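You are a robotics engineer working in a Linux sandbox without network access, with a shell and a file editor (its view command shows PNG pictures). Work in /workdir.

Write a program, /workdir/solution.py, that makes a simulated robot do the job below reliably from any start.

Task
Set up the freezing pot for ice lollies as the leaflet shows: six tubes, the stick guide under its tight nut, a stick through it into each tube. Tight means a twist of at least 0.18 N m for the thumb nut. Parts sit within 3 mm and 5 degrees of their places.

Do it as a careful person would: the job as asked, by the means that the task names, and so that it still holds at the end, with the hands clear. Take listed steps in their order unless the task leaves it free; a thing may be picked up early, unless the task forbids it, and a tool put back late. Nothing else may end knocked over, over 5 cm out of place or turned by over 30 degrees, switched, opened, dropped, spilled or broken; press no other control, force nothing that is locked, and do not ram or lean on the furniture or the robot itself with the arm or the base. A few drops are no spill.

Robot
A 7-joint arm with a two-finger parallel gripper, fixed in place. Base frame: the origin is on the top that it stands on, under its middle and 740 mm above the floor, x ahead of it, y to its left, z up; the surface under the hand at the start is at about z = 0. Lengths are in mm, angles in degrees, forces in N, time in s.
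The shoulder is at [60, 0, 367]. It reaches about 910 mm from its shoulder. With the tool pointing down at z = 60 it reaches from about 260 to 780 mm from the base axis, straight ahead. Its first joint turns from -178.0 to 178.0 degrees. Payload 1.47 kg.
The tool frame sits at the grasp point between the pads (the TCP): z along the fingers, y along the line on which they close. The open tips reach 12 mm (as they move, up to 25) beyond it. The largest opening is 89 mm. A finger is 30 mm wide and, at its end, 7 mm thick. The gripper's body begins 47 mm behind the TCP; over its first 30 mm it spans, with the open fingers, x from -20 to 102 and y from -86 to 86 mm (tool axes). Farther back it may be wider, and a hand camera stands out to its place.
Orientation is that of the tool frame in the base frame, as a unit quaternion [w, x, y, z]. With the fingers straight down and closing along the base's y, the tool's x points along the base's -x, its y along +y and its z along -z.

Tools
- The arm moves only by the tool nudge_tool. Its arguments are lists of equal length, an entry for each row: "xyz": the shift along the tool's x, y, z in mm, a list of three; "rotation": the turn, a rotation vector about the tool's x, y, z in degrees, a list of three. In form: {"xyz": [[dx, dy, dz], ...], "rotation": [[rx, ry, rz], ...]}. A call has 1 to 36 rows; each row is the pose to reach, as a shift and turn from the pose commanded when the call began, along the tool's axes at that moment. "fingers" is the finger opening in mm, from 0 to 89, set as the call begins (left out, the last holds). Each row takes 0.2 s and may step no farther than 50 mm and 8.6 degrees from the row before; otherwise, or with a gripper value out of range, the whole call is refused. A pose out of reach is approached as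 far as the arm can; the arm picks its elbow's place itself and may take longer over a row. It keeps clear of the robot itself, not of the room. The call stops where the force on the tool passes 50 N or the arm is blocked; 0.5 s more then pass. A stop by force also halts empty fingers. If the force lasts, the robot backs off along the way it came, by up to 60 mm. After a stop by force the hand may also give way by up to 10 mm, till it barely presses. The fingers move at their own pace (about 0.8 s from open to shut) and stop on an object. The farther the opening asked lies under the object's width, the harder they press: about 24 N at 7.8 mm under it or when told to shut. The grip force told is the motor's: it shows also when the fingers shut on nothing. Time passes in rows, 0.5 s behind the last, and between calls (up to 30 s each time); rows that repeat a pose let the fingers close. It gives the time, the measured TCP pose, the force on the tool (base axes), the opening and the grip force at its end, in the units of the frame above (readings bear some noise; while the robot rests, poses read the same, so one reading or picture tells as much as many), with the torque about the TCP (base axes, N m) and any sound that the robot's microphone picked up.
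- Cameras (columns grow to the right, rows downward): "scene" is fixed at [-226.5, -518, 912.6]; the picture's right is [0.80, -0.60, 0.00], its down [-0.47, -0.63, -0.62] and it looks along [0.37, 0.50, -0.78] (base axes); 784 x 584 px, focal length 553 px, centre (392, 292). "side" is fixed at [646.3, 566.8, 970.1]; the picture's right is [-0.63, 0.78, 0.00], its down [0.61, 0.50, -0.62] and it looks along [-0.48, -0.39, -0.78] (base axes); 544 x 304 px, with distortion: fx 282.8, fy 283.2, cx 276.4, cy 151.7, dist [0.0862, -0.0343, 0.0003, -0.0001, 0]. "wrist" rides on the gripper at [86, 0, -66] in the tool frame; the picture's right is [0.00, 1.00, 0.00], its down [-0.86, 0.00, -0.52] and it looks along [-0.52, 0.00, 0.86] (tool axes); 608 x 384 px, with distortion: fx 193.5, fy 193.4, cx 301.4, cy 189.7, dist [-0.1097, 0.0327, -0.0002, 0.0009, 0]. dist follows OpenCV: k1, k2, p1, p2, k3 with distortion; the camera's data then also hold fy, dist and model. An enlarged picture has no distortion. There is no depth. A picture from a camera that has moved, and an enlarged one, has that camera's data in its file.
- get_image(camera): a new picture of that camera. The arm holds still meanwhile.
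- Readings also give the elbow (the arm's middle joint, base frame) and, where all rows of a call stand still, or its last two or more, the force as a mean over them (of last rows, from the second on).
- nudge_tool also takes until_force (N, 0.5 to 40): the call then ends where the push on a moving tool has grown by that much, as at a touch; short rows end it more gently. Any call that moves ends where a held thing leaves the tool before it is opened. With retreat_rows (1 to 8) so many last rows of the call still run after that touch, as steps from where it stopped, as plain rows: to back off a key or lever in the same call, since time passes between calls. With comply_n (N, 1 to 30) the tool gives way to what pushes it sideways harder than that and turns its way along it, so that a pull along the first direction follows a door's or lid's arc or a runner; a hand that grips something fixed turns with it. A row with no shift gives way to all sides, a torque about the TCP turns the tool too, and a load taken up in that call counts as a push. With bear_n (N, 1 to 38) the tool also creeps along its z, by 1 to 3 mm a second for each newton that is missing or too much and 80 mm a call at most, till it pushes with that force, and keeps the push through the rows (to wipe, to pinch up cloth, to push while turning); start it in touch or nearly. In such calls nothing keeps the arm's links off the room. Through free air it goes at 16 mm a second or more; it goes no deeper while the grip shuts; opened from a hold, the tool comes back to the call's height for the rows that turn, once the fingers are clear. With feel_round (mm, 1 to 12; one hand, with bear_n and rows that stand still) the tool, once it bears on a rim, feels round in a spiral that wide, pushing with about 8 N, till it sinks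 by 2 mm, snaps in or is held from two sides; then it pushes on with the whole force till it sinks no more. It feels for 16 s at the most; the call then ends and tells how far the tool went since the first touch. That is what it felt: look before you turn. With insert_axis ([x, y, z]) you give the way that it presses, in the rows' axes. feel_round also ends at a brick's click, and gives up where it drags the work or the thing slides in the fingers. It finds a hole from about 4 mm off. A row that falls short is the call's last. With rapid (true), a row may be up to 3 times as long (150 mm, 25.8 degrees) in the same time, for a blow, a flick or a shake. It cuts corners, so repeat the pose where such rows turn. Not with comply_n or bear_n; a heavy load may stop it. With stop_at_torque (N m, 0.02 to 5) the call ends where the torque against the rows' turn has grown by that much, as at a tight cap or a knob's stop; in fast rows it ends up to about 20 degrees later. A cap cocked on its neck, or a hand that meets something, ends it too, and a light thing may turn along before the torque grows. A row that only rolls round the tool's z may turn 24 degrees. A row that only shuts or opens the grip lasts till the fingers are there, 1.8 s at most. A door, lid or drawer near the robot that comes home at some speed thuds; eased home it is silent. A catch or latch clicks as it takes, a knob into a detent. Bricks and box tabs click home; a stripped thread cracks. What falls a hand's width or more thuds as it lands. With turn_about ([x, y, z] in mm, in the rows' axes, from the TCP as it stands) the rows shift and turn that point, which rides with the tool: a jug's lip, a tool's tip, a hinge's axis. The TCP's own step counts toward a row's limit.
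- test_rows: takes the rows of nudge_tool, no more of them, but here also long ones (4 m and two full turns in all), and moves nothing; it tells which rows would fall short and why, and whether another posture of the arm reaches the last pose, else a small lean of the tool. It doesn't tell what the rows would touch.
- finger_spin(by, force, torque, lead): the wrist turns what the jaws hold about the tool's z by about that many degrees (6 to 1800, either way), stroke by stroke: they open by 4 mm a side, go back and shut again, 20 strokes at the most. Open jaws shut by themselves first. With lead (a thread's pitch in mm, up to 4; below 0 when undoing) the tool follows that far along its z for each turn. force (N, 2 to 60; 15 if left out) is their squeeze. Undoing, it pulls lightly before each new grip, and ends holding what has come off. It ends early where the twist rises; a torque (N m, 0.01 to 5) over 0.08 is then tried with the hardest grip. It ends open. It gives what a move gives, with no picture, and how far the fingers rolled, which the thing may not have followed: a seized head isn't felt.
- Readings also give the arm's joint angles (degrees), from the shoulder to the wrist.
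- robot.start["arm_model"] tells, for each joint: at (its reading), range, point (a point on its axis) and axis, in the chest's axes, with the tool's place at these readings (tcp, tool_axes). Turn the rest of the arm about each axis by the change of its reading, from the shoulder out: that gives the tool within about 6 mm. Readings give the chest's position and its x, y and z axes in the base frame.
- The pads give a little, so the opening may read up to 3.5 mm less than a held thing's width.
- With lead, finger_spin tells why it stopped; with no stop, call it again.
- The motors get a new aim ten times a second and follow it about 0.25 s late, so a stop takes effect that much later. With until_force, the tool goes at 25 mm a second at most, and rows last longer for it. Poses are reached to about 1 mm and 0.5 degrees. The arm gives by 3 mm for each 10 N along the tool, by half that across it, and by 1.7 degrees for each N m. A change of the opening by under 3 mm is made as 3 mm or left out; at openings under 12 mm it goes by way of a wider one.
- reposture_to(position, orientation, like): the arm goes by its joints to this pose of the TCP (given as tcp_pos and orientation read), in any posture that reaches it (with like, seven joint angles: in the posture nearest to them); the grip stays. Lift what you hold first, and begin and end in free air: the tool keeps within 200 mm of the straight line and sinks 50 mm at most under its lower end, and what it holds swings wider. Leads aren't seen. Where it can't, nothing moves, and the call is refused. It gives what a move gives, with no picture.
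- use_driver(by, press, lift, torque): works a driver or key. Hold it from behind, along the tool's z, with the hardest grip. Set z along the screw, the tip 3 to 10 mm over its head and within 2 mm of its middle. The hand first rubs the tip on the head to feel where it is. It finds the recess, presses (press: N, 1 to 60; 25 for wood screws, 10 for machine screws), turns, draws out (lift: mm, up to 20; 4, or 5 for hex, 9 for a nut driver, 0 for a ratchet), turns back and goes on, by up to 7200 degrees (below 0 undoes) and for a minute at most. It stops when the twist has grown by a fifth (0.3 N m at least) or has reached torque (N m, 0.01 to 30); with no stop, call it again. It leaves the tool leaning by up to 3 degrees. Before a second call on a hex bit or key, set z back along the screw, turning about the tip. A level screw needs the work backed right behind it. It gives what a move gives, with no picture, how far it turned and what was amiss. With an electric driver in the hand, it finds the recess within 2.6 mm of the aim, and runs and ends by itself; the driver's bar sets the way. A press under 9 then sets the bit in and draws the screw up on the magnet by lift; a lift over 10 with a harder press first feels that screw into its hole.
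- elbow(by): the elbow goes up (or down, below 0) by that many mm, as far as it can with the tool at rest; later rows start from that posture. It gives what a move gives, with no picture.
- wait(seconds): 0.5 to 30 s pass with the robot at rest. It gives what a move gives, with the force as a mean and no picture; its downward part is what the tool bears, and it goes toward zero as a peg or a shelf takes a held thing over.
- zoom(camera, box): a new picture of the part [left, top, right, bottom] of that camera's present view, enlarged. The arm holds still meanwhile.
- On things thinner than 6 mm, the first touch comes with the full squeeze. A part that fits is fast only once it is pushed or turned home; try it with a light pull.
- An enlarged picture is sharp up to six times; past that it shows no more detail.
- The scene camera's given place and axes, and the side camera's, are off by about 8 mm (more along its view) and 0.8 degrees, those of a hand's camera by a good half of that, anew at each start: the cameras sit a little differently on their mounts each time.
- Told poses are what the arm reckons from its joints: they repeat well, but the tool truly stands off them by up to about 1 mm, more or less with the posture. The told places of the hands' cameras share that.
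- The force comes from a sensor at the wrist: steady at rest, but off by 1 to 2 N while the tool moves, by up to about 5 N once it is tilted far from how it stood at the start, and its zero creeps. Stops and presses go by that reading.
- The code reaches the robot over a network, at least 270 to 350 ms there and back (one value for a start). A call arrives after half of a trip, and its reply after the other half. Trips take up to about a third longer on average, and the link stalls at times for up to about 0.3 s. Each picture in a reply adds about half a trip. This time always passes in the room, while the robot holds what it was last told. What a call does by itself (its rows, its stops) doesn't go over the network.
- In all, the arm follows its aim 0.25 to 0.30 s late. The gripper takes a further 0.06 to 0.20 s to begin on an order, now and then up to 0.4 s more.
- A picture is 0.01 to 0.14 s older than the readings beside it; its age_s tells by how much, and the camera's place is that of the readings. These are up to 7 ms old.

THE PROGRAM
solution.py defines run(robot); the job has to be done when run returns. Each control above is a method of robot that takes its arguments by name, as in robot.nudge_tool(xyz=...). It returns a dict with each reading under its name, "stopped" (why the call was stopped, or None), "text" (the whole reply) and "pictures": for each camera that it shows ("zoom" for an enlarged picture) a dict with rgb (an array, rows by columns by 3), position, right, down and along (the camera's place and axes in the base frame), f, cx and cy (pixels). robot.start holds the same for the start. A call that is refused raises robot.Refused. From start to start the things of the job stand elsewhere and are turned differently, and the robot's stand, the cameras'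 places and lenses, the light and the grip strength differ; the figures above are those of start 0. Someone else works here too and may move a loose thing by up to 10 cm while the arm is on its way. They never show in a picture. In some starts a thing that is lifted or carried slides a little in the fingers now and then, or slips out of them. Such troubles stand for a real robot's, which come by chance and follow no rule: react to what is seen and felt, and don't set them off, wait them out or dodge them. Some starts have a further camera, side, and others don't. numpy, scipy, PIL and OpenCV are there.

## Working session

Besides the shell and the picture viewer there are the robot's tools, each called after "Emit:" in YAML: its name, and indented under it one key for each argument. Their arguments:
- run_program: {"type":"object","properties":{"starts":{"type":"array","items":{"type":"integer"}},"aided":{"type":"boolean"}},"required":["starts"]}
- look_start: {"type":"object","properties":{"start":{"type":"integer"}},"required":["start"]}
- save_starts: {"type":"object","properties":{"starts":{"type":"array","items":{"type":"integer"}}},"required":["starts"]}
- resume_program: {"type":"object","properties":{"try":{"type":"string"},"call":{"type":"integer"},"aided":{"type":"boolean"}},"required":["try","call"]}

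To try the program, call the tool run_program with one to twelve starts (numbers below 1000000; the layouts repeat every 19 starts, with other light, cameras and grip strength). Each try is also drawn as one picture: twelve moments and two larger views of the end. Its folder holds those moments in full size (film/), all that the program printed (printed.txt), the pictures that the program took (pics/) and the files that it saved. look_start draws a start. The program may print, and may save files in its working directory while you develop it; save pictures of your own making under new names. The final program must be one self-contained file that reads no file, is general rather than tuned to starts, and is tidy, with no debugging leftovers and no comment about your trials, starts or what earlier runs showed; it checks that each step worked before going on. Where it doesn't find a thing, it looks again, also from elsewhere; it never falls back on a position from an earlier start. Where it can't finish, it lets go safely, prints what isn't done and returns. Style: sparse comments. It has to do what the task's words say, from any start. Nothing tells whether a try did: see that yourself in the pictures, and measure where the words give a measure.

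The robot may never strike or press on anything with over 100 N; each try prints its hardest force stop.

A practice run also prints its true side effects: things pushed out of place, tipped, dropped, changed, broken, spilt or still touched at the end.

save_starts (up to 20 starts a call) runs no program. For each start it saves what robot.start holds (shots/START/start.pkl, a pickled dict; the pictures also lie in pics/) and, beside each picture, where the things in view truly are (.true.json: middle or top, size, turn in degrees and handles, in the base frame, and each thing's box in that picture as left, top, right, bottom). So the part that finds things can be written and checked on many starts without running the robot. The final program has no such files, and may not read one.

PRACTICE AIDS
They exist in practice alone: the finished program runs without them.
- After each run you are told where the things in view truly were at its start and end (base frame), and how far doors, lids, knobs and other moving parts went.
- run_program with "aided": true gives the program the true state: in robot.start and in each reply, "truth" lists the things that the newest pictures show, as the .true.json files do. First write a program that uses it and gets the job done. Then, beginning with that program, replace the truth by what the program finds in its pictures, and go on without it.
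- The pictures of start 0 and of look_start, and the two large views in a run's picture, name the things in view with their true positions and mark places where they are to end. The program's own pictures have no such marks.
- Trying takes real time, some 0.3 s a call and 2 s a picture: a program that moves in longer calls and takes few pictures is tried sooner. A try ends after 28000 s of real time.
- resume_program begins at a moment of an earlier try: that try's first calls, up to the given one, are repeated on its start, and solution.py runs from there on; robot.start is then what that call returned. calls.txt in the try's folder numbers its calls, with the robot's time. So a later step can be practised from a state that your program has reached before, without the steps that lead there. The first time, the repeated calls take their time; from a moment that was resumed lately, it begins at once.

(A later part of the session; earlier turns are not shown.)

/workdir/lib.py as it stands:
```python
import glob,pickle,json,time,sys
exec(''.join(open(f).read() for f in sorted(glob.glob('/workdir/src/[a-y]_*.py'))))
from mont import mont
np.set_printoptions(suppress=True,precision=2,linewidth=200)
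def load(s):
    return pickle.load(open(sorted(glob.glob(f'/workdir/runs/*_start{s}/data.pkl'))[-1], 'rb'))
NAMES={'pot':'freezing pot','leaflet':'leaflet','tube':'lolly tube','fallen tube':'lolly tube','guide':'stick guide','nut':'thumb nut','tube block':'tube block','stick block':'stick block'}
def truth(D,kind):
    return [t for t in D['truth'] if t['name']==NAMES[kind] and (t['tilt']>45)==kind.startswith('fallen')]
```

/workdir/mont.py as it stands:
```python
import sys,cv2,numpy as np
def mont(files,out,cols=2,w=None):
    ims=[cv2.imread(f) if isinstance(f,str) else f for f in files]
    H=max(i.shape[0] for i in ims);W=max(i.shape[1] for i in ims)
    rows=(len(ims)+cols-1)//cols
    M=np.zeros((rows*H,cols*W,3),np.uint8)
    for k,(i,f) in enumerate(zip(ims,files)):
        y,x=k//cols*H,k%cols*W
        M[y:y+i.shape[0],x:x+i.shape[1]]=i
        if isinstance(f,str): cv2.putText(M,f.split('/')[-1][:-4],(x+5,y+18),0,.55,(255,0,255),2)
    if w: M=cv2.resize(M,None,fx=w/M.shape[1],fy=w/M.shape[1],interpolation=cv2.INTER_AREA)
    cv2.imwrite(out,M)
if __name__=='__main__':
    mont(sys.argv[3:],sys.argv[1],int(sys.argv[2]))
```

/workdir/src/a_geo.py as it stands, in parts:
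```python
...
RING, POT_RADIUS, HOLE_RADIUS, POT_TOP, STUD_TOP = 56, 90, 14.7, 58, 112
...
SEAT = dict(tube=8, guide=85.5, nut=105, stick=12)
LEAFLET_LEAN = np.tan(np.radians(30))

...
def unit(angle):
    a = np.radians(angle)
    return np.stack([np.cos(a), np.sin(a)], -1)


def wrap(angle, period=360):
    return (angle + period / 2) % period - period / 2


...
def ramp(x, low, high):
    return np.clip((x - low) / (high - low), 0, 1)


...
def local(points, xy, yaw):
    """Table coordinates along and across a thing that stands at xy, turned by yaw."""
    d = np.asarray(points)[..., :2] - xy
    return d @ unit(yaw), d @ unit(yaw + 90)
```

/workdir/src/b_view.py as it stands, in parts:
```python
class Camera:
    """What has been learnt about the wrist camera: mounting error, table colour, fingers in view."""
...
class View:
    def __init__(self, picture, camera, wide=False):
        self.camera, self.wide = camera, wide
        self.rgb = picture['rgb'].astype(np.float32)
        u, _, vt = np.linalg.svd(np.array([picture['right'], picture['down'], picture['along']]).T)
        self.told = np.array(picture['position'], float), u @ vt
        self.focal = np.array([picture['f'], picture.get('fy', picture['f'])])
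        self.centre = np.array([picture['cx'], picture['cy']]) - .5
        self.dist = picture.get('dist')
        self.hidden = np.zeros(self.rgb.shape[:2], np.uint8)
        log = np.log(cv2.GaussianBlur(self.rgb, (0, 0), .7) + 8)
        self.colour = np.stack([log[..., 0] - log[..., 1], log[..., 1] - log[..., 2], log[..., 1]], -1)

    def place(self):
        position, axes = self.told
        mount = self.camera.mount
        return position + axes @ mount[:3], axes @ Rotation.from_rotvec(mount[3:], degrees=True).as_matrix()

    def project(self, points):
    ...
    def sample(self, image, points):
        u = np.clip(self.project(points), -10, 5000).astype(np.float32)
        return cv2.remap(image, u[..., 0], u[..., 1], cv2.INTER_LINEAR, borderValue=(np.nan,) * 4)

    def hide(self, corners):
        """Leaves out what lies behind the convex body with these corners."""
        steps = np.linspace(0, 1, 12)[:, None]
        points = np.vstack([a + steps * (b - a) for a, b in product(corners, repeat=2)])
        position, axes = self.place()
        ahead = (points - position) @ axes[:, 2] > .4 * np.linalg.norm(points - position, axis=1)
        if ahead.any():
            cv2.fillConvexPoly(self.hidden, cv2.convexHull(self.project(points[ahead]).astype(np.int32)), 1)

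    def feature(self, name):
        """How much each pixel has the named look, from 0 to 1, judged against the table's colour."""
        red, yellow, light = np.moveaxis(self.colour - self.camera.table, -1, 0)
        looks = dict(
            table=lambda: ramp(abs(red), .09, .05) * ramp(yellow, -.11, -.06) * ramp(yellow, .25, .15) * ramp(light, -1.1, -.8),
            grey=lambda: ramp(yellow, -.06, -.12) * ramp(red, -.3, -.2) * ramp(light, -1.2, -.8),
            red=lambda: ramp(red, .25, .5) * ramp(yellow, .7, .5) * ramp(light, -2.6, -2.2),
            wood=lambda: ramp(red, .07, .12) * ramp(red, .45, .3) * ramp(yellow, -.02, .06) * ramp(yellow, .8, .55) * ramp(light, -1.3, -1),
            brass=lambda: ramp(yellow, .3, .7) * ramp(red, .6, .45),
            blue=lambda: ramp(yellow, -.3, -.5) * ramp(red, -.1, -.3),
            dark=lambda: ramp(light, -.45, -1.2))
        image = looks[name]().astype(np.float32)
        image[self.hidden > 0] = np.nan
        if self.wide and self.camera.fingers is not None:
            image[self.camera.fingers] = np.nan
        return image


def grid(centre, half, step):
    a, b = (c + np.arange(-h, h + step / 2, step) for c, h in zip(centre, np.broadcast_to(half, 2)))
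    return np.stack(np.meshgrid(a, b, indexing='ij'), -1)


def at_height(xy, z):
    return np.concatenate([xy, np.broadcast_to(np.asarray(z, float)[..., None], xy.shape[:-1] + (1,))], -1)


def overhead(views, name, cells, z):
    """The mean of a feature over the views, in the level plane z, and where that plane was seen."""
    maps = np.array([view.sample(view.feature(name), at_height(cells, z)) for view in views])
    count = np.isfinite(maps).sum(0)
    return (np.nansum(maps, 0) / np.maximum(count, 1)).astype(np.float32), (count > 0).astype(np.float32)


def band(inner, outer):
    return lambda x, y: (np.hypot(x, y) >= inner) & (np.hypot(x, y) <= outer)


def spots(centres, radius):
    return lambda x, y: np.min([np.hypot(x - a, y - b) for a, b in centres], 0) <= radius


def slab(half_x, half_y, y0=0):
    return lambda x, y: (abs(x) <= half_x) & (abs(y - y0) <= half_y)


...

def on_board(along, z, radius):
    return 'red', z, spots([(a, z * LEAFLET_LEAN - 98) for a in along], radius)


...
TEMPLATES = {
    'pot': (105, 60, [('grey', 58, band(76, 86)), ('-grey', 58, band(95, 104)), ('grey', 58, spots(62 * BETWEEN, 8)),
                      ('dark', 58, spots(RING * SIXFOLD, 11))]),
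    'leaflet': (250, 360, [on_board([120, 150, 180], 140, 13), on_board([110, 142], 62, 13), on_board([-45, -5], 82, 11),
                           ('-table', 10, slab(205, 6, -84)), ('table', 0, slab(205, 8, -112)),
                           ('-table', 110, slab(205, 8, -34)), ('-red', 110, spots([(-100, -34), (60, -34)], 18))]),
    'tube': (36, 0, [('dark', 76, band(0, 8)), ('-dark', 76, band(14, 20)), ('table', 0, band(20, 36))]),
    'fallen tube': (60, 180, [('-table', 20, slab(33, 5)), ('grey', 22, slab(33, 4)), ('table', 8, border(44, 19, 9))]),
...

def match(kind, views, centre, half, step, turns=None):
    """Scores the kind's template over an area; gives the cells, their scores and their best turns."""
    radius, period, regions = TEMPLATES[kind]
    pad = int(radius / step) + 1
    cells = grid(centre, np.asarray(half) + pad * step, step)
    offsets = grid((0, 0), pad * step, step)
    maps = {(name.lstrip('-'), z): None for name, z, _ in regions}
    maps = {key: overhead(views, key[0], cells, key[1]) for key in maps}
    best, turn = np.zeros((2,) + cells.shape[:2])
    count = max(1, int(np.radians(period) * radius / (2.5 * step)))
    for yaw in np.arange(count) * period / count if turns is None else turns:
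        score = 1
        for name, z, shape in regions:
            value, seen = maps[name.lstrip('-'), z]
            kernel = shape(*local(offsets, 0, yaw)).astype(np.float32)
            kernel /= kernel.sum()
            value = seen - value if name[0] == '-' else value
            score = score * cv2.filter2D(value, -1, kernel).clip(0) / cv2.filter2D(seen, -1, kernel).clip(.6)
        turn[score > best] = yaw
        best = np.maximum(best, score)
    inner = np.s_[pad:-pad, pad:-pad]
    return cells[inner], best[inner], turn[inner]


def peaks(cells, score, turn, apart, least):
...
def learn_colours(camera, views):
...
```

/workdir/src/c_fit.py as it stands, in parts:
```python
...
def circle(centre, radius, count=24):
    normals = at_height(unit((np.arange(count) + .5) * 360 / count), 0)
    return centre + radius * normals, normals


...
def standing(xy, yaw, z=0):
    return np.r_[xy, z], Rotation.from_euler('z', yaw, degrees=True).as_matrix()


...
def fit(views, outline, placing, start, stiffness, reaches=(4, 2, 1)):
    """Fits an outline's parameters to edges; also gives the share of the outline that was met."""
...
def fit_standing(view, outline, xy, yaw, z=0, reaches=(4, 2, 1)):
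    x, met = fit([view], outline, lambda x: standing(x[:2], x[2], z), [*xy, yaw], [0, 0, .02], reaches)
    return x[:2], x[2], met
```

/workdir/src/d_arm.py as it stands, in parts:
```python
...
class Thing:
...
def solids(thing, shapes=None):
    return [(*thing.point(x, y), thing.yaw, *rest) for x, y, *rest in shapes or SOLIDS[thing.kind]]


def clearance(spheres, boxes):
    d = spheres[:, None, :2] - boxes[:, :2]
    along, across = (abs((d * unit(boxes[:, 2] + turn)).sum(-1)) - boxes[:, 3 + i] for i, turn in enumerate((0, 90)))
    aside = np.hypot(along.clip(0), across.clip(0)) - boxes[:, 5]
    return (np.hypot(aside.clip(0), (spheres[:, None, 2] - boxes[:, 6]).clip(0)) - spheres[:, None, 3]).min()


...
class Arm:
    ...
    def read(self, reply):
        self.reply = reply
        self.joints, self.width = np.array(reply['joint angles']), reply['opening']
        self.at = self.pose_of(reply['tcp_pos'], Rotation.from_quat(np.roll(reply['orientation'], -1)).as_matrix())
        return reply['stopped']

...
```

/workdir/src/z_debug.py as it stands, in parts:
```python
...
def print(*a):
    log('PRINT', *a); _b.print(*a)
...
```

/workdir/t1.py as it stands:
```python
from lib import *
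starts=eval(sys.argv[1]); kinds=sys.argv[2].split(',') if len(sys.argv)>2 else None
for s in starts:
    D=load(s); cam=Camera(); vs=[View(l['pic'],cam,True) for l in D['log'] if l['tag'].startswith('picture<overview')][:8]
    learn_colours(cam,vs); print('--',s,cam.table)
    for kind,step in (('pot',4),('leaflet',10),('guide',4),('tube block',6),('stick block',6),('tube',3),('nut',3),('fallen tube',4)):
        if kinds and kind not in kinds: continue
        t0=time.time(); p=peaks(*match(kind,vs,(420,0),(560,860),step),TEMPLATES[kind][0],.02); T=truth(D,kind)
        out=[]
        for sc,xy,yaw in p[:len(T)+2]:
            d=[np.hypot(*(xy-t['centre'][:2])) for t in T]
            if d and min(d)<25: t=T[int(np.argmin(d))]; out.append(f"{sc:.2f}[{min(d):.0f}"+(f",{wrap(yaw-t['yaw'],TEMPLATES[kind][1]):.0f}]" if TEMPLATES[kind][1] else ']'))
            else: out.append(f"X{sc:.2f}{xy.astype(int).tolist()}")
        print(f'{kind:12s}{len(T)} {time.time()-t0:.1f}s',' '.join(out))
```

View /tmp/a.png

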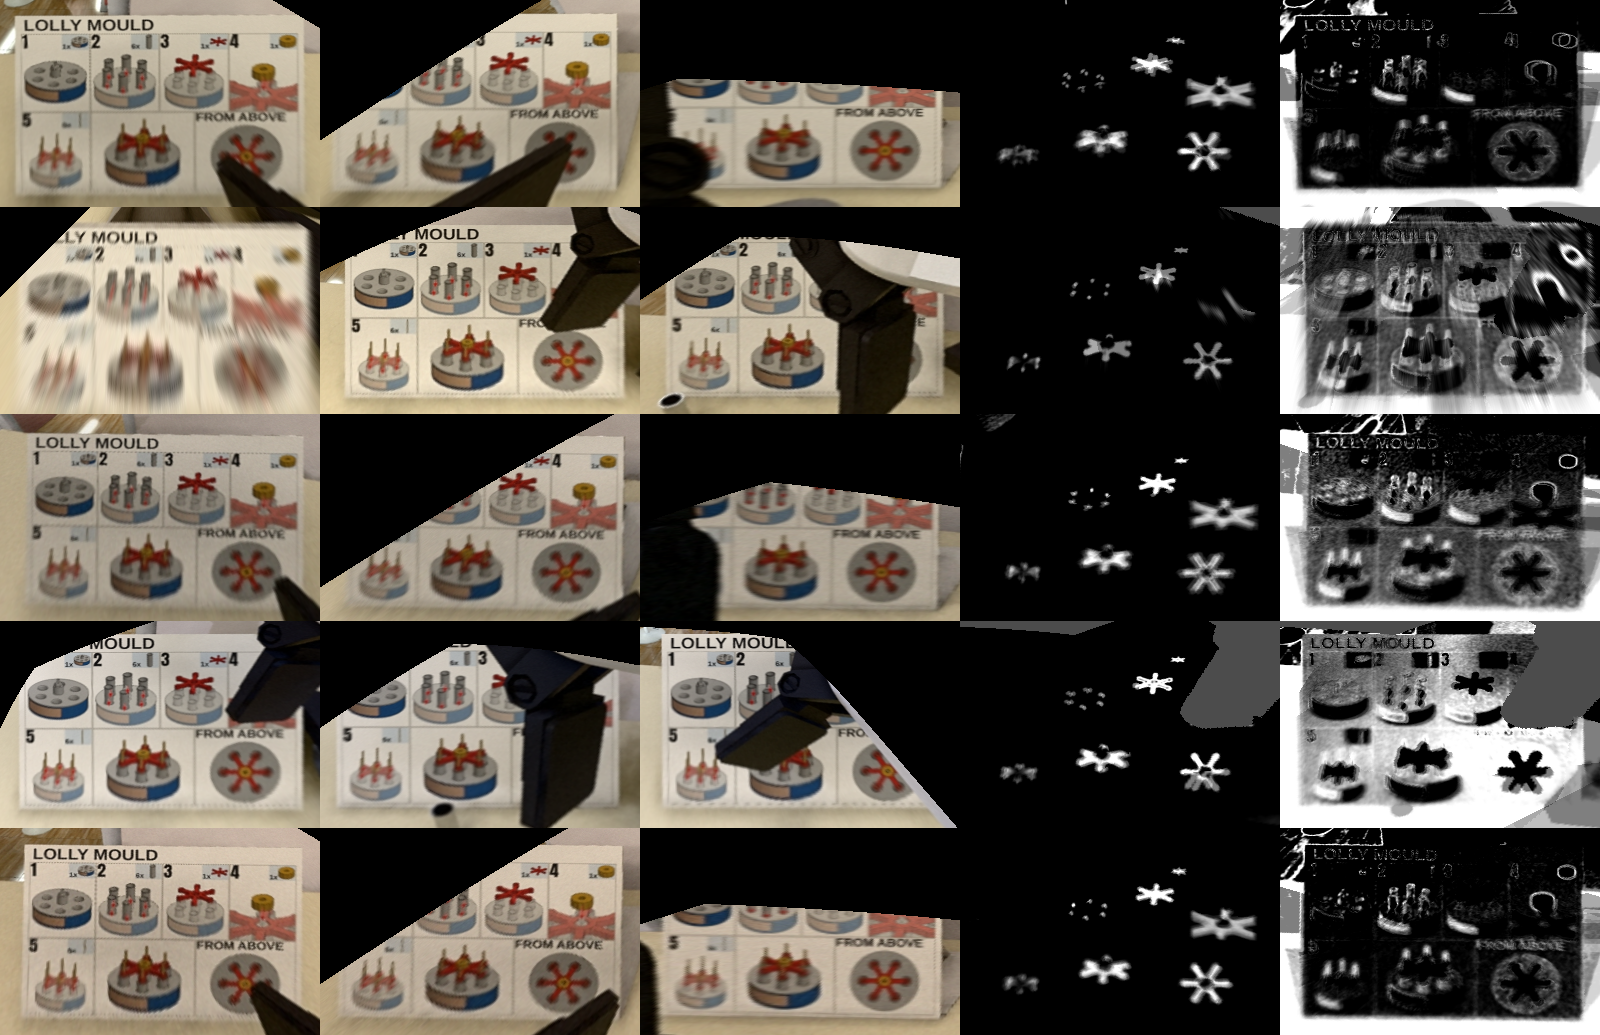

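```bash
cd /workdir && python - <<'EOF'
import re
s=open('src/b_view.py').read()
a=s.index("    'leaflet': (250"); b=s.index("    'tube': (36")
s=s[:a]+"""    'leaflet': (220, 360, [on_board('red', [51], 190, 24), on_board('red', [-27], 79, 24), on_board('red', [126], 58, 24),
                           on_board('-red', [-150, -40, 140], 225, 24), on_board('-red', [-90, 50], 68, 20),
                           ('table', 0, slab(205, 10, -120))]),
"""+s[b:]
s=s.replace("""def on_board(along, z, radius):
    return 'red', z, spots(""","""def on_board(name, along, z, radius):
    return name, z, spots(""")
open('src/b_view.py','w').write(s)
EOF
sed -i 's/TEMPLATES\[kind\]\[0\],.02)/TEMPLATES[kind][0],.001 if kind=="leaflet" else .02)/; s/{sc:.2f}/{sc:.3f}/g' t1.py; python t1.py 'range(38,48)' leaflet | grep -v '^--'
```

```text
leaflet     1 1.4s 0.058[4,5] X0.002[470, -150]
leaflet     1 1.3s 0.027[9,3] X0.006[400, 120]
leaflet     0 1.4s X0.054[910, 30] X0.025[270, 700]
leaflet     1 1.3s 0.078[6,4] X0.016[290, 80] X0.002[510, -370]
leaflet     1 1.4s 0.070[8,-6] X0.013[300, 70] X0.001[650, -20]
leaflet     1 1.3s 0.039[8,3] X0.017[250, -110]
leaflet     1 1.3s 0.135[6,1] X0.010[310, -40]
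leaflet     1 1.3s 0.054[6,5] X0.011[310, 60] X0.002[590, 40]
leaflet     1 1.3s 0.106[5,3] X0.009[320, -80] X0.002[520, 780]
leaflet     1 1.3s 0.086[10,2] X0.003[330, 230]
```

```bash
cd /workdir && python - <<'EOF'
s=open('src/b_view.py').read()
s=s.replace("""                           ('table', 0, slab(205, 10, -120))]),""","""                           on_board('blue', [8], 38, 22), ('table', 0, slab(205, 10, -120))]),""")
open('src/b_view.py','w').write(s)
EOF
sed -i 's/.001 if kind/.00001 if kind/; s/{sc:.3f}/{sc**(1\/len(TEMPLATES[kind][2])) if kind=="leaflet" else sc:.2f}/g' t1.py; sed -i "s/if kind==\"leaflet\" else sc/if kind=='leaflet' else sc/g" t1.py; python t1.py 'range(38,48)' leaflet,pot,guide | grep -v '^--' | sort -s -k1,1
```

```text
guide       1 0.5s 0.95[4,-4] X0.06[612, 852] X0.05[868, 656]
guide       1 0.4s 0.98[4,-1] X0.17[12, -400] X0.04[436, -20]
guide       1 0.5s 0.43[4,-3] X0.11[200, 860] X0.10[916, 44]
guide       1 0.5s 0.73[7,-2] X0.07[700, -224] X0.04[560, -328]
guide       1 0.5s 0.98[3,-2] X0.05[596, 88] X0.04[180, -16]
guide       1 0.5s 0.84[4,1] X0.05[488, -264] X0.04[648, -192]
guide       1 0.5s 0.94[4,-3] X0.12[-64, -460] X0.08[980, 700]
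guide       1 0.5s 0.92[7,-2] X0.05[592, 276] X0.04[236, -16]
guide       1 0.5s 0.98[1,-1] X0.14[624, 860] X0.08[868, 700]
guide       1 0.5s 0.92[5,-1] X0.07[664, -224] X0.05[528, -272]
leaflet     1 1.6s 0.58[4,5]
leaflet     1 1.5s 0.48[9,3] X0.23[480, -60]
leaflet     0 1.6s X0.54[900, 30] X0.35[250, 800]
leaflet     1 1.6s 0.60[6,4]
leaflet     1 1.6s 0.59[9,0]
leaflet     1 1.7s 0.54[17,3]
leaflet     1 1.7s 0.66[6,1]
leaflet     1 1.6s 0.56[9,5]
leaflet     1 1.6s 0.63[5,3]
leaflet     1 1.6s 0.61[10,2]
pot         1 1.0s 0.81[1,-1] X0.12[-88, -84] X0.11[248, -848]
pot         1 0.9s 0.84[5,2] X0.10[-128, -72] X0.10[4, -36]
pot         1 1.0s 0.38[6,0] X0.11[-140, -112] X0.10[956, -768]
pot         1 0.9s 0.71[4,-2] X0.14[-16, -748] X0.12[72, -684]
pot         1 0.9s 0.75[4,-1] X0.13[-140, 8] X0.12[-140, -100]
pot         1 0.9s 0.64[2,-2] X0.10[12, 156] X0.10[-64, -656]
pot         1 0.9s 0.70[1,2] X0.11[972, -736] X0.11[-108, 764]
pot         1 0.9s 0.79[5,1] X0.11[-128, 12] X0.10[520, -592]
pot         1 0.9s 0.90[3,-2] X0.12[-136, -20] X0.10[-84, 204]
pot         1 0.9s 0.68[4,2] X0.14[36, -664] X0.13[-16, -760]
```

```bash
cd /workdir && cat >> src/c_fit.py <<'EOF'


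def fit_mount(camera, views, sightings):
    """Finds the camera's mounting error from views of the empty pot, each with its rough place."""
    def holes(xy, yaw):
        return at_height(xy + RING * unit(yaw + np.arange(6) * 60), POT_TOP)

    def placing(x):
        camera.mount = x[3:]
        return standing(x[:2], x[2])

    def misfit(x):
        placing(x)
        return np.concatenate([(view.project(holes(x[:2], x[2])) - pixels).ravel() * 250 / view.focal[0]
                               for view, pixels in zip(views, seen)] + [x * stiffness])

    xy, yaw = sightings[0]
    seen = [view.project(holes(at, yaw + wrap(turn - yaw, 60))) for view, (at, turn) in zip(views, sightings)]
    stiffness = np.array([0, 0, 0, .1, .1, .1, 1, 1, 1])
    x = least_squares(misfit, np.r_[xy, yaw, camera.mount]).x
    x, met = fit(views, pot_outline, placing, x, stiffness / 2, (3, 1.5, 1))
    placing(x)
    return x[:2], x[2], met
EOF
cat > t5.py <<'EOF'
from lib import *
cal={}
for s in eval(sys.argv[1]):
    D=load(s); cam=Camera(); vs=[View(l['pic'],cam,True) for l in D['log'] if l['tag'].startswith('picture<overview')][:8]
    learn_colours(cam,vs)
    L=[l for l in D['log'] if 'calibrate' in l['tag']]
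    zs=[View(l['pic'],cam) for l in L]
    T=truth(D,'pot'); t=T[0]; t0=time.time()
    S=[];o=[]
    for v in zs:
        p=peaks(*match('pot',[v],t['centre'][:2],30,2),100,.02)
        sc,xy,yaw=p[0]
        xy,yaw,met=fit_standing(v,pot_outline,xy,yaw)
        S.append((xy,yaw)); o.append(f'{sc:.2f}/{met:.2f}{(xy-t["centre"][:2]).round(0).astype(int)}')
    xy,yaw,met=fit_mount(cam,zs,S)
    per=[fit_standing(v,pot_outline,xy,yaw,reaches=(2,1)) for v in zs]
    print(s,len(T),' '.join(o),'\n   ',(xy-t['centre'][:2]).round(1),round(wrap(yaw-t['yaw'],60),1),round(met,2),cam.mount,'spread',np.abs(np.array([p[0] for p in per])-xy).max().round(2),f'{time.time()-t0:.1f}s')
    cal[s]=cam.mount
pickle.dump(cal,open('cal2.pkl','wb'))
EOF
python t5.py 'range(38,48)'
```

```text
38 1 1.00/0.64[ 3 -5] 1.00/0.47[ 6 -1] 1.00/0.64[2 4] 1.00/0.52[-4  5] 1.00/0.72[-6  2] 
    [-0.6  0.2] 0.1 0.99 [ 5.61  2.91  6.41  0.29 -0.3  -0.03] spread 0.28 2.2s
39 1 1.00/0.66[0 4] 1.00/0.58[-2  3] 1.00/0.82[-4  0] 1.00/0.50[ 0 -4] 1.00/0.80[ 2 -3] 
    [-0.3  0.2] 0.2 1.0 [-2.   -1.95 -4.83 -0.    0.35 -0.38] spread 0.18 2.2s
40 1 1.00/0.45[-3  5] 1.00/0.40[-4  3] 1.00/0.52[-4 -3] 1.00/0.40[ 1 -3] 1.00/0.50[ 5 -1] 
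    [-0.4  1.1] -0.3 1.0 [-3.27 -2.38  5.42  0.11 -0.63  0.5 ] spread 0.11 2.2s
41 1 1.00/1.00[-7 -5] 1.00/0.99[-2 -7] 1.00/1.00[ 7 -4] 1.00/0.97[6 5] 1.00/1.00[1 9] 
    [-0.3  0.4] 0.2 1.0 [-5.52  2.58  0.68 -0.43  0.04 -0.58] spread 0.02 2.0s
42 1 0.96/0.39[-7  5] 0.97/0.31[-7 -3] 1.00/0.46[-1 -7] 1.00/0.35[ 6 -1] 1.00/0.49[6 2] 
    [-0.2  0.4] 0.2 1.0 [-4.39 -0.11 -9.64  0.35  0.08 -0.44] spread 0.03 2.1s
43 1 1.00/0.47[ 3 -2] 1.00/0.40[ 3 -1] 1.00/0.60[0 4] 1.00/0.31[-1  2] 1.00/0.62[-4  0] 
    [-0.4  0.1] 0.3 1.0 [ 2.28  3.8  -5.31  0.29  0.42 -0.22] spread 0.29 2.1s
44 1 1.00/0.52[-3  0] 0.98/0.44[-3  0] 1.00/0.62[-1 -2] 1.00/0.46[1 0] 1.00/0.54[0 1] 
    [-0.8  0. ] 0.4 0.99 [-1.45 -0.13  5.66  0.17 -0.07  0.18] spread 0.37 2.1s
45 1 1.00/0.50[-3 -2] 1.00/0.38[ 0 -3] 1.00/0.58[ 3 -3] 1.00/0.37[3 2] 1.00/0.60[2 4] 
    [ 0.4 -0.3] -0.4 1.0 [-3.09  3.59 -4.23  0.07 -0.1  -0.  ] spread 0.1 2.1s
46 1 1.00/0.59[-4  0] 1.00/0.51[-3 -4] 1.00/0.70[ 1 -4] 1.00/0.48[5 0] 1.00/0.68[2 1] 
    [-0.3 -0.9] -0.4 1.0 [-5.4   2.52 -2.93  0.24  0.57 -0.41] spread 0.18 2.0s
47 1 1.00/0.43[-4  4] 1.00/0.25[-5  2] 1.00/0.39[-3 -6] 1.00/0.36[ 5 -4] 1.00/0.46[5 0] 
    [ 0.  -0.1] 0.0 0.99 [-5.66  0.37 -6.84 -0.2   0.13 -0.22] spread 0.16 2.1s
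```

```bash
cd /workdir && cat > t1.py <<'EOF'
from lib import *
cal=pickle.load(open('cal2.pkl','rb'))
starts=eval(sys.argv[1]); kinds=sys.argv[2].split(',')
for s in starts:
    D=load(s); cam=Camera(); vs=[View(l['pic'],cam,True) for l in D['log'] if l['tag'].startswith('picture<overview')][:8]
    learn_colours(cam,vs); cam.mount=cal[s]
    boxes=solids(Thing('stand',np.zeros(2)))
    for kind,step in (('leaflet',10),('pot',4),('tube block',6),('stick block',6),('guide',4),('nut',3),('tube',3),('fallen tube',4)):
        t0=time.time(); p=peaks(*match(kind,vs,(420,0),(560,860),step),TEMPLATES[kind][0],.00001 if kind=='leaflet' else .02); T=truth(D,kind)
        p=[x for x in p if clearance(np.array([[*x[1],0,0]]),np.array(boxes))>10]
        out=[]
        n=1 if 'tube' not in kind[-4:] else len(T)
        for sc,xy,yaw in p[:n+2]:
            d=[np.hypot(*(xy-t['centre'][:2])) for t in T]
            if d and min(d)<25: t=T[int(np.argmin(d))]; out.append(f"{sc:.2f}[{min(d):.0f}"+(f",{wrap(yaw-t['yaw'],TEMPLATES[kind][1]):.0f}]" if TEMPLATES[kind][1] else ']'))
            else: out.append(f"X{sc:.2f}{xy.astype(int).tolist()}")
        for sc,xy,yaw in p[:n]: boxes+=solids(Thing(kind,xy,yaw))
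        if kind in kinds: print(f'{kind:12s}{s} {len(T)}',' '.join(out))
EOF
(python t1.py 'range(38,43)' 'pot,tube block,stick block,guide,nut,tube,fallen tube' >/tmp/o1 & python t1.py 'range(43,48)' 'pot,tube block,stick block,guide,nut,tube,fallen tube' > /tmp/o2; wait); cat /tmp/o1 /tmp/o2 | sort -s -k1,2 | grep -v '^pot\|^guide' 
```

```text
fallen tube 38 1 0.95[6,-90] X0.53[-96, -256] X0.52[-96, 288]
fallen tube 39 0 X0.56[720, -752] X0.52[924, -552]
fallen tube 40 1 0.83[2,-85] X0.57[784, -832] X0.47[844, -768]
fallen tube 41 0 X0.53[848, 492] X0.52[784, 560]
fallen tube 42 0 X0.58[684, 852] X0.57[-96, -264]
fallen tube 43 0 X0.54[-68, -588] X0.52[960, 244]
fallen tube 44 0 X0.47[648, -536] X0.47[648, -600]
fallen tube 45 0 X0.58[684, 852] X0.57[-96, -272]
fallen tube 46 0 X0.59[-100, -268] X0.51[496, 752]
fallen tube 47 0 X0.53[772, 568] X0.53[836, 500]
nut         38 1 0.53[1] X0.24[73, 271] X0.11[73, -164]
nut         39 1 0.70[1] X0.08[814, -416] X0.07[862, -371]
nut         40 1 0.76[2] X0.13[544, 592] X0.11[598, 538]
nut         41 1 0.68[2] X0.15[571, -506] X0.07[511, 259]
nut         42 1 0.67[4] X0.10[739, -14] X0.07[385, 508]
nut         43 1 0.72[0] X0.16[529, -560] X0.13[529, -530]
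nut         44 1 0.78[1] X0.04[292, -722] X0.04[226, -722]
nut         45 1 0.50[4] X0.10[706, -20] X0.05[76, -152]
nut         46 1 0.64[4] X0.10[73, -167] X0.09[754, -104]
nut         47 1 0.54[4] X0.08[709, 223] X0.08[547, -509]
stick block 38 1 0.90[2,1] X0.57[814, 562] X0.49[982, 388]
stick block 39 1 0.82[4,5] X0.33[532, -860] X0.28[388, -710]
stick block 40 1 0.73[2,-1] X0.50[742, 856] X0.49[868, 730]
stick block 41 1 0.87[2,-2] X0.22[982, -122] X0.21[316, -374]
stick block 42 1 0.78[3,4] X0.51[826, 652] X0.42[916, 460]
stick block 43 1 0.92[4,2] X0.29[952, -308] X0.22[184, -380]
stick block 44 1 0.81[3,0] X0.23[214, 208] X0.21[382, 112]
stick block 45 1 0.83[3,1] X0.49[820, 646] X0.44[982, 538]
stick block 46 1 0.93[3,-1] X0.51[820, 610] X0.44[922, 844]
stick block 47 1 0.76[2,3] X0.21[160, -212] X0.20[340, -260]
tube        38 5 0.94[2] 0.90[1] 0.83[0] 0.82[2] 0.78[1] X0.39[709, -593] X0.38[724, 622]
tube        39 6 0.88[1] 0.84[1] 0.81[2] 0.79[1] 0.71[3] 0.61[1] X0.38[652, -302] X0.38[544, -743]
tube        40 5 0.93[1] 0.91[2] 0.90[1] 0.90[4] 0.88[1] X0.43[664, 406] X0.43[607, 463]
tube        41 6 0.97[0] 0.97[3] 0.95[1] 0.93[1] 0.89[1] 0.87[4] X0.47[280, -95] X0.39[310, -5]
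tube        42 6 0.92[3] 0.90[1] 0.90[1] 0.80[2] 0.78[2] 0.74[1] X0.51[313, -95] X0.39[325, 433]
tube        43 6 0.94[0] 0.85[1] 0.80[1] 0.79[1] 0.78[3] 0.76[2] X0.54[166, -248] X0.42[184, -785]
tube        44 6 0.90[2] 0.89[4] 0.87[4] 0.87[2] 0.79[2] X0.66[286, -116] X0.62[-140, -344] X0.57[-59, -842]
tube        45 6 0.97[2] 0.90[1] 0.83[2] 0.82[2] 0.75[3] 0.67[3] X0.37[316, 31] X0.36[355, 7]
tube        46 6 0.97[2] 0.95[1] 0.91[1] 0.86[3] 0.77[3] 0.75[2] X0.45[256, -38] X0.41[718, 682]
tube        47 6 0.91[1] 0.89[1] 0.85[2] 0.85[2] 0.81[1] 0.78[2] X0.40[880, 379] X0.39[325, -683]
tube block  38 1 0.91[1,-4] X0.38[982, 724] X0.34[982, 448]
tube block  39 1 0.80[5,2] X0.32[334, 292] X0.13[562, -860]
tube block  40 1 0.88[1,2] X0.36[682, -362] X0.34[520, 850]
tube block  41 1 0.85[1,-2] X0.30[250, -326] X0.10[592, 172]
tube block  42 1 0.85[4,4] X0.33[868, 676] X0.32[262, -194]
tube block  43 1 0.88[3,-2] X0.29[76, -338] X0.10[520, 100]
tube block  44 1 0.82[3,-4] X0.32[304, 142] X0.09[322, -500]
tube block  45 1 0.81[4,4] X0.41[982, 790] X0.37[880, 580]
tube block  46 1 0.88[0,4] X0.39[982, 754] X0.35[862, 640]
tube block  47 1 0.83[1,-2] X0.33[226, -242] X0.09[556, 208]
```

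```bash
cd /workdir && cat > t6.py <<'EOF'
from lib import *
cal=pickle.load(open('cal2.pkl','rb'))
ims=[]
for s in eval(sys.argv[1]):
    D=load(s); cam=Camera(); vs=[View(l['pic'],cam,True) for l in D['log'] if l['tag'].startswith('picture<overview')][:8]
    learn_colours(cam,vs); cam.mount=cal[s]
    cells=grid((420,0),(560,860),3)
    for name,z in ('table',0),('dark',76):
        m,seen=overhead(vs,name,cells,z)
        im=cv2.cvtColor((m*255).astype(np.uint8),cv2.COLOR_GRAY2BGR); im[seen==0]=(90,0,0)
        for t in truth(D,'tube'): cv2.circle(im,(int((t['centre'][1]+860)/3),int((t['centre'][0]+140)/3)),9,(0,255,0))
        ims.append(im[::-1,::-1])
    print([t['centre'][:2] for t in truth(D,'tube')])
mont(ims,'/tmp/a.png',2)
EOF
python t6.py '[44,43,42]'
```

```text
[[477.0, -533.0], [196.0, -265.0], [289.0, -752.0], [472.0, -631.0], [142.0, -383.0], [285.0, -447.0]]
[[369.0, 147.0], [451.0, -1.0], [394.0, 209.0], [514.0, 275.0], [359.0, 84.0], [748.0, 88.0]]
[[251.0, 355.0], [58.0, 582.0], [360.0, 680.0], [278.0, 432.0], [359.0, 415.0], [118.0, 518.0]]
```

View /tmp/a.png

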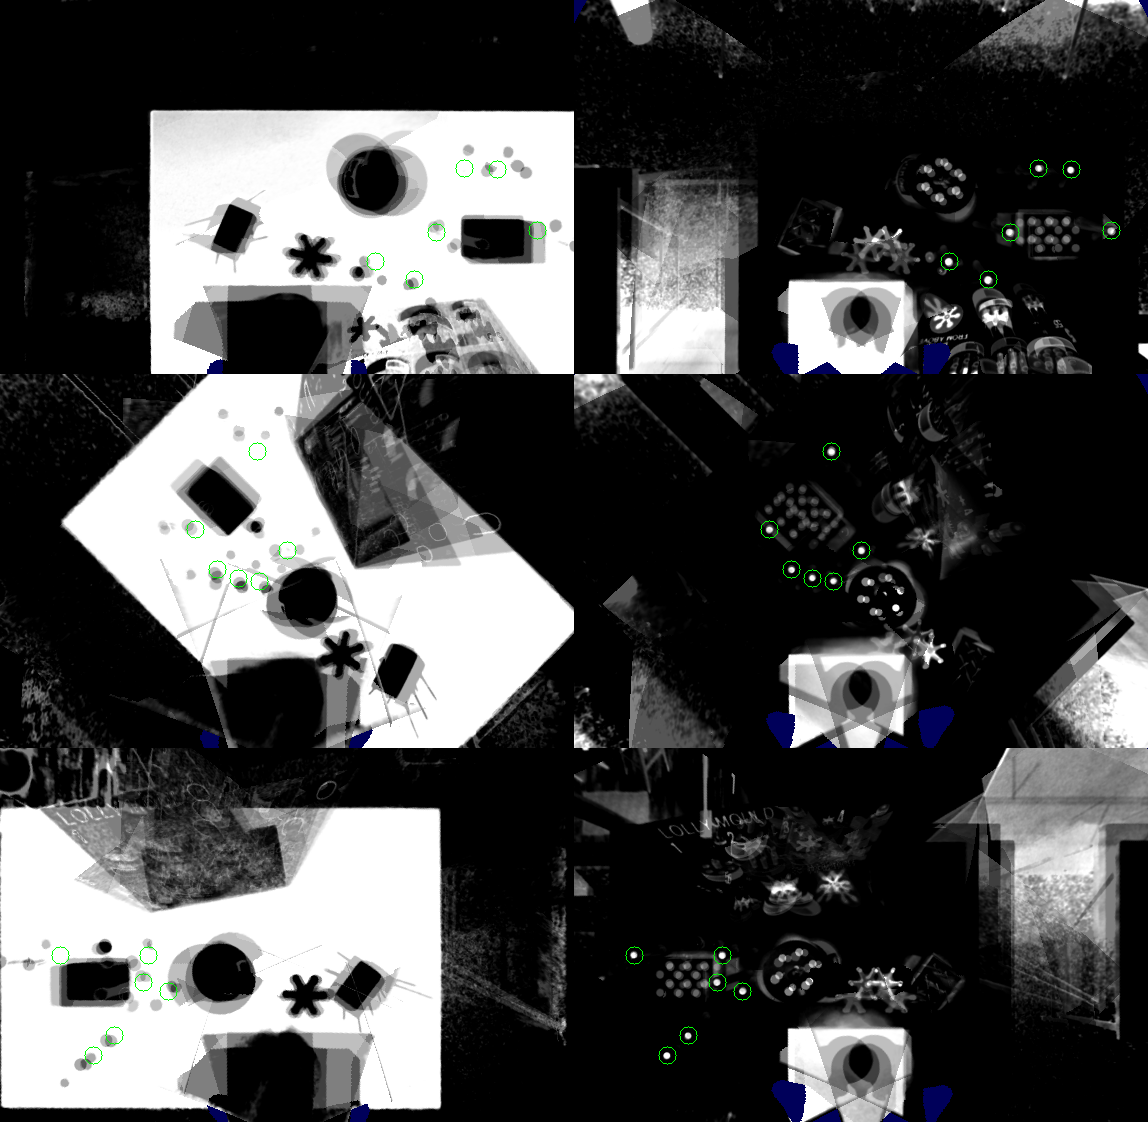

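```bash
cd /workdir && python - <<'EOF'
s=open('src/b_view.py').read()
a=s.index("    def hide(self"); b=s.index("    def feature(")
s=s[:a]+s[b:]
s=s.replace("        self.hidden = np.zeros(self.rgb.shape[:2], np.uint8)\n","").replace("        image[self.hidden > 0] = np.nan\n","")
s=s.replace("dark=lambda: ramp(light, -.45, -1.2))","dark=lambda: ramp(light + red, -.45, -1.2))")
a=s.index("def overhead("); b=s.index("def band(")
s=s[:a]+'''def hidden(boxes, eye, cells, z):
    """Which cells of the level plane z lie behind solids, as seen from the eye."""
    mask, around = np.zeros(cells.shape[:2], np.uint8), unit(np.arange(16) * 22.5 + 11.25)
    step = cells[1, 0, 0] - cells[0, 0, 0]
    for x, y, yaw, half_x, half_y, radius, top in boxes:
        if top > z:
            foot = [x, y] + (around * radius + np.sign(around) * [half_x, half_y]) @ unit([yaw, yaw + 90])
            cast = eye[:2] + (foot - eye[:2]) * (eye[2] - z) / max(eye[2] - top, 20)
            corners = (np.vstack([foot, cast]) - cells[0, 0])[:, ::-1] / step
            cv2.fillConvexPoly(mask, cv2.convexHull(corners.round().astype(np.int32)), 1)
    return mask > 0


def overhead(views, name, cells, z, boxes=()):
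    """The mean of a feature over the views, in the level plane z, and where that plane was seen."""
    maps = np.array([np.where(hidden(boxes, view.place()[0], cells, z), np.nan,
                              view.sample(view.feature(name), at_height(cells, z))) for view in views])
    count = np.isfinite(maps).sum(0)
    return (np.nansum(maps, 0) / np.maximum(count, 1)).astype(np.float32), (count > 0).astype(np.float32)


def table_outline(views):
    cells = grid(*WORKSPACE, 8)
    labels = ndimage.label(ndimage.binary_opening(overhead(views, 'table', cells, 0)[0] > .7, iterations=3))[0]
    return cv2.convexHull(cells[labels == np.bincount(labels[labels > 0]).argmax()].astype(np.float32))


'''+s[b:]
s=s.replace("def match(kind, views, centre, half, step, turns=None):","def match(kind, views, centre, half, step, boxes=()):")
s=s.replace("overhead(views, key[0], cells, key[1])","overhead(views, key[0], cells, key[1], boxes)")
s=s.replace("np.arange(count) * period / count if turns is None else turns","np.arange(count) * period / count")
s=s.replace("""('-dark', 76, band(14, 20)), ('table', 0, band(20, 36))]),""","""('-dark', 76, band(14, 20))]),""").replace("'tube': (36, 0","'tube': (22, 0")
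open('src/b_view.py','w').write(s)
s=open('src/a_geo.py').read()
s=s.replace("LEAFLET_LEAN =","WORKSPACE = (420, 0), (560, 860)\nLEAFLET_LEAN =")
open('src/a_geo.py','w').write(s)
s=open('t1.py').read()
s=s.replace("(420,0),(560,860),step)","*WORKSPACE,step,boxes)").replace("    boxes=solids","    hull=table_outline(vs)\n    boxes=solids")
s=s.replace("p=[x for x in p if clearance(np.array([[*x[1],0,0]]),np.array(boxes))>10]","p=[x for x in p if clearance(np.array([[*x[1],0,0]]),np.array(boxes))>5 and (kind=='leaflet' or cv2.pointPolygonTest(hull,tuple(x[1]),True)>15)]")
open('t1.py','w').write(s)
EOF
K='leaflet,pot,tube block,stick block,guide,nut,tube,fallen tube'; time (python t1.py 'range(38,43)' "$K" >/tmp/o1 & python t1.py 'range(43,48)' "$K" > /tmp/o2; wait); cat /tmp/o1 /tmp/o2 | sort -s -k1,2 | grep -v '^leaf'
```

```text
fallen tube 38 1 0.98[6,-90] X0.14[536, -4] X0.12[300, 64]
fallen tube 39 0 X0.12[660, -92] X0.06[448, -708]
fallen tube 40 1 0.85[2,-85] X0.47[844, -768] X0.37[888, -724]
fallen tube 41 0 X0.79[532, -380] X0.08[460, 576]
fallen tube 42 0 X0.09[788, 752] X0.08[252, 816]
fallen tube 43 0 X0.76[460, -336] X0.20[-60, -220]
fallen tube 44 0 X0.04[616, 148] X0.04[344, -296]
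fallen tube 45 0 X0.81[620, 64] X0.13[244, 828]
fallen tube 46 0 X0.09[344, 724] X0.05[180, 716]
fallen tube 47 0 X0.05[488, 660] X0.03[156, 340]
guide       38 1 0.96[2,4] X0.04[484, -184] X0.04[484, -264]
guide       39 1 0.99[1,-1] X0.03[336, 76] X0.03[436, -24]
guide       40 1 0.94[4,-3] X0.04[660, -152] X0.04[804, -160]
guide       41 1 0.98[2,-2] X0.05[164, -8] X0.04[288, 16]
guide       42 1 0.98[1,-2] X0.04[180, -12] X0.04[300, -92]
guide       43 1 0.99[2,1] X0.07[76, -144] X0.04[196, -120]
guide       44 1 0.99[2,-3] X0.09[148, -100] X0.05[156, -20]
guide       45 1 0.99[2,-2] X0.04[232, -12] X0.04[228, -88]
guide       46 1 0.99[1,-1] X0.04[172, -124] X0.04[288, -180]
guide       47 1 1.00[1,-1] X0.04[340, 196] X0.04[220, 116]
nut         38 1 0.53[1] X0.25[259, -380] X0.21[289, 319]
nut         39 1 0.70[1] X0.37[682, -320] X0.26[745, -380]
nut         40 1 0.76[2] X0.31[637, -374] X0.21[712, -308]
nut         41 1 0.68[2] X0.20[658, 352] X0.20[625, 319]
nut         42 1 0.67[4] X0.12[247, -257] X0.11[292, 463]
nut         43 1 0.72[0] X0.15[592, 283] X0.14[505, 154]
nut         44 1 0.78[1] X0.12[286, -515] X0.09[223, 172]
nut         45 1 0.50[4] X0.13[283, -266] X0.10[298, 463]
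nut         46 1 0.64[4] X0.24[223, -263] X0.23[292, -266]
nut         47 1 0.60[4] X0.19[625, 388] X0.18[565, 331]
pot         38 1 0.91[1,-1] X0.05[504, 16] X0.03[468, 116]
pot         39 1 0.89[1,2] X0.02[468, -8] X0.02[572, -176]
pot         40 1 0.90[0,0] X0.06[848, -768] X0.05[928, -680]
pot         41 1 0.90[1,-2] X0.02[144, -596]
pot         42 1 0.87[0,-1] X0.02[196, 212] X0.02[272, 300]
pot         43 1 0.80[2,-2] X0.03[392, 16] X0.03[196, -40]
pot         44 1 0.93[1,2] X0.02[552, -260] X0.02[356, -184]
pot         45 1 0.95[1,1] X0.05[444, 228] X0.04[440, 116]
pot         46 1 0.94[3,-2] X0.04[488, 160] X0.03[472, 44]
pot         47 1 0.90[1,2] X0.06[536, -124] X0.03[444, -180]
stick block 38 1 0.90[2,1] X0.28[772, 346] X0.21[160, -428]
stick block 39 1 0.82[4,5] X0.22[322, 376] X0.21[310, 184]
stick block 40 1 0.73[2,-1] X0.24[640, -464] X0.22[640, -296]
stick block 41 1 0.87[2,-2] X0.21[316, -374] X0.20[136, -302]
stick block 42 1 0.78[3,4] X0.22[352, -260] X0.21[220, -128]
stick block 43 1 0.92[4,2] X0.22[184, -380] X0.20[10, -296]
stick block 44 1 0.81[3,0] X0.22[214, 208] X0.21[382, 112]
stick block 45 1 0.83[3,1] X0.22[190, -218] X0.21[382, -218]
stick block 46 1 0.93[3,-1] X0.26[766, 718] X0.24[316, -266]
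stick block 47 1 0.76[2,3] X0.21[148, -254] X0.20[340, -260]
tube        38 5 0.98[0] 0.97[1] 0.96[1] 0.95[2] 0.94[2] X0.50[769, 388] X0.49[709, 394]
tube        39 6 0.91[1] 0.89[1] 0.88[1] 0.88[2] 0.87[1] 0.85[1] X0.44[652, -302] X0.40[40, 310]
tube        40 5 1.00[1] 0.99[1] 0.96[2] 0.96[2] 0.96[4] X0.42[841, -53] X0.42[607, 463]
tube        41 6 0.99[0] 0.98[1] 0.97[3] 0.96[1] 0.95[1] 0.95[4] X0.38[202, -590] X0.38[286, 187]
tube        42 6 0.99[1] 0.96[3] 0.95[1] 0.93[1] 0.92[1] 0.87[1] X0.61[781, 454] X0.55[721, 472]
tube        43 6 0.96[1] 0.94[0] 0.94[3] 0.92[1] 0.91[2] 0.91[1] X0.42[121, -635] X0.42[355, 37]
tube        44 6 0.99[2] 0.96[4] 0.95[3] 0.90[4] 0.89[2] 0.79[3] X0.57[-59, -842] X0.37[76, -152]
tube        45 6 0.97[2] 0.94[3] 0.94[2] 0.92[2] 0.92[1] 0.90[3] X0.43[346, 55] X0.41[262, 247]
tube        46 6 0.99[1] 0.99[1] 0.97[2] 0.95[1] 0.93[3] 0.90[2] X0.51[709, 442] X0.47[775, 421]
tube        47 6 0.98[1] 0.96[2] 0.95[1] 0.93[1] 0.93[1] 0.87[2] X0.39[121, -596] X0.38[454, 43]
tube block  38 1 0.91[1,-4] X0.31[268, -446] X0.16[766, 628]
tube block  39 1 0.80[5,2] X0.32[334, 292] X0.09[664, -236]
tube block  40 1 0.88[1,2] X0.36[682, -362] X0.12[178, 112]
tube block  41 1 0.85[1,-2] X0.30[250, -326] X0.10[592, 172]
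tube block  42 1 0.85[4,4] X0.32[262, -194] X0.08[268, 676]
tube block  43 1 0.88[3,-2] X0.29[76, -338] X0.10[520, 100]
tube block  44 1 0.82[3,-4] X0.32[304, 142] X0.09[184, 166]
tube block  45 1 0.81[4,4] X0.31[298, -236] X0.11[748, 520]
tube block  46 1 0.88[0,4] X0.31[238, -284] X0.10[292, 340]
tube block  47 1 0.83[1,-2] X0.33[226, -242] X0.09[556, 208]
real	1m1.520s
user	1m57.006s
sys	0m0.941s
```

```bash
cd /workdir && cat > t6.py <<'EOF'
from lib import *
cal=pickle.load(open('cal2.pkl','rb'))
ims=[]
for s,c in [(41,(532,-380)),(43,(460,-336)),(45,(620,64)),(42,(781,454))]:
    D=load(s); cam=Camera(); vs=[View(l['pic'],cam,True) for l in D['log'] if l['tag'].startswith('picture<overview')][:8]
    learn_colours(cam,vs); cam.mount=cal[s]
    t=truth(D,'leaflet')[0]
    sc,xy,yaw=peaks(*match('leaflet',vs,*WORKSPACE,10),200,1e-5)[0]
    t0=time.time(); sc2,xy2,yaw2=peaks(*match('leaflet',vs,xy,25,4),200,1e-5)[0]
    print(s,t['centre'],t['yaw'],t['size'],sc,xy,yaw,sc2,xy2,yaw2,time.time()-t0,local(np.array(c),np.array(t['centre'][:2]),t['yaw']))
    cells=grid(c,120,.8)
    R=[v.sample(v.rgb,at_height(cells,10)) for v in vs]
    for i in np.argsort([-np.isfinite(r).mean() for r in R])[:4]: ims.append(np.nan_to_num(R[i])[::-1,::-1,::-1].astype(np.uint8))
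mont(ims,'/tmp/a.png',4)
EOF
python t6.py
```

```text
41 [665.0, -207.0, 133.0] -141.0 [420.0, 193.0, 265.0] 0.03223260119557381 [ 670. -200.] 222.54545454545453 0.030075881630182266 [ 669. -205.] 219.1304347826087 3.46317982673645 (np.float64(212.232840525399), np.float64(50.74663932242758))
43 [626.0, -196.0, 133.0] -154.0 [420.0, 193.0, 265.0] 0.014362554997205734 [ 630. -190.] 209.45454545454547 0.014652461744844913 [ 629. -191.] 208.69565217391303 3.3782777786254883 (np.float64(210.57177223613255), np.float64(53.06155611489653))
45 [575.0, 273.0, 133.0] -90.0 [420.0, 193.0, 265.0] 0.018936259672045708 [570. 280.] 274.90909090909093 0.01870221644639969 [573. 275.] 271.30434782608694 3.3556315898895264 (np.float64(209.0), np.float64(45.0))
42 [616.0, 217.0, 133.0] -79.0 [420.0, 193.0, 265.0] 0.028670214116573334 [620. 220.] 281.45454545454544 0.03351932764053345 [615. 219.] 279.1304347826087 3.3347086906433105 (np.float64(-201.16215823996646), np.float64(207.19021717310568))
```

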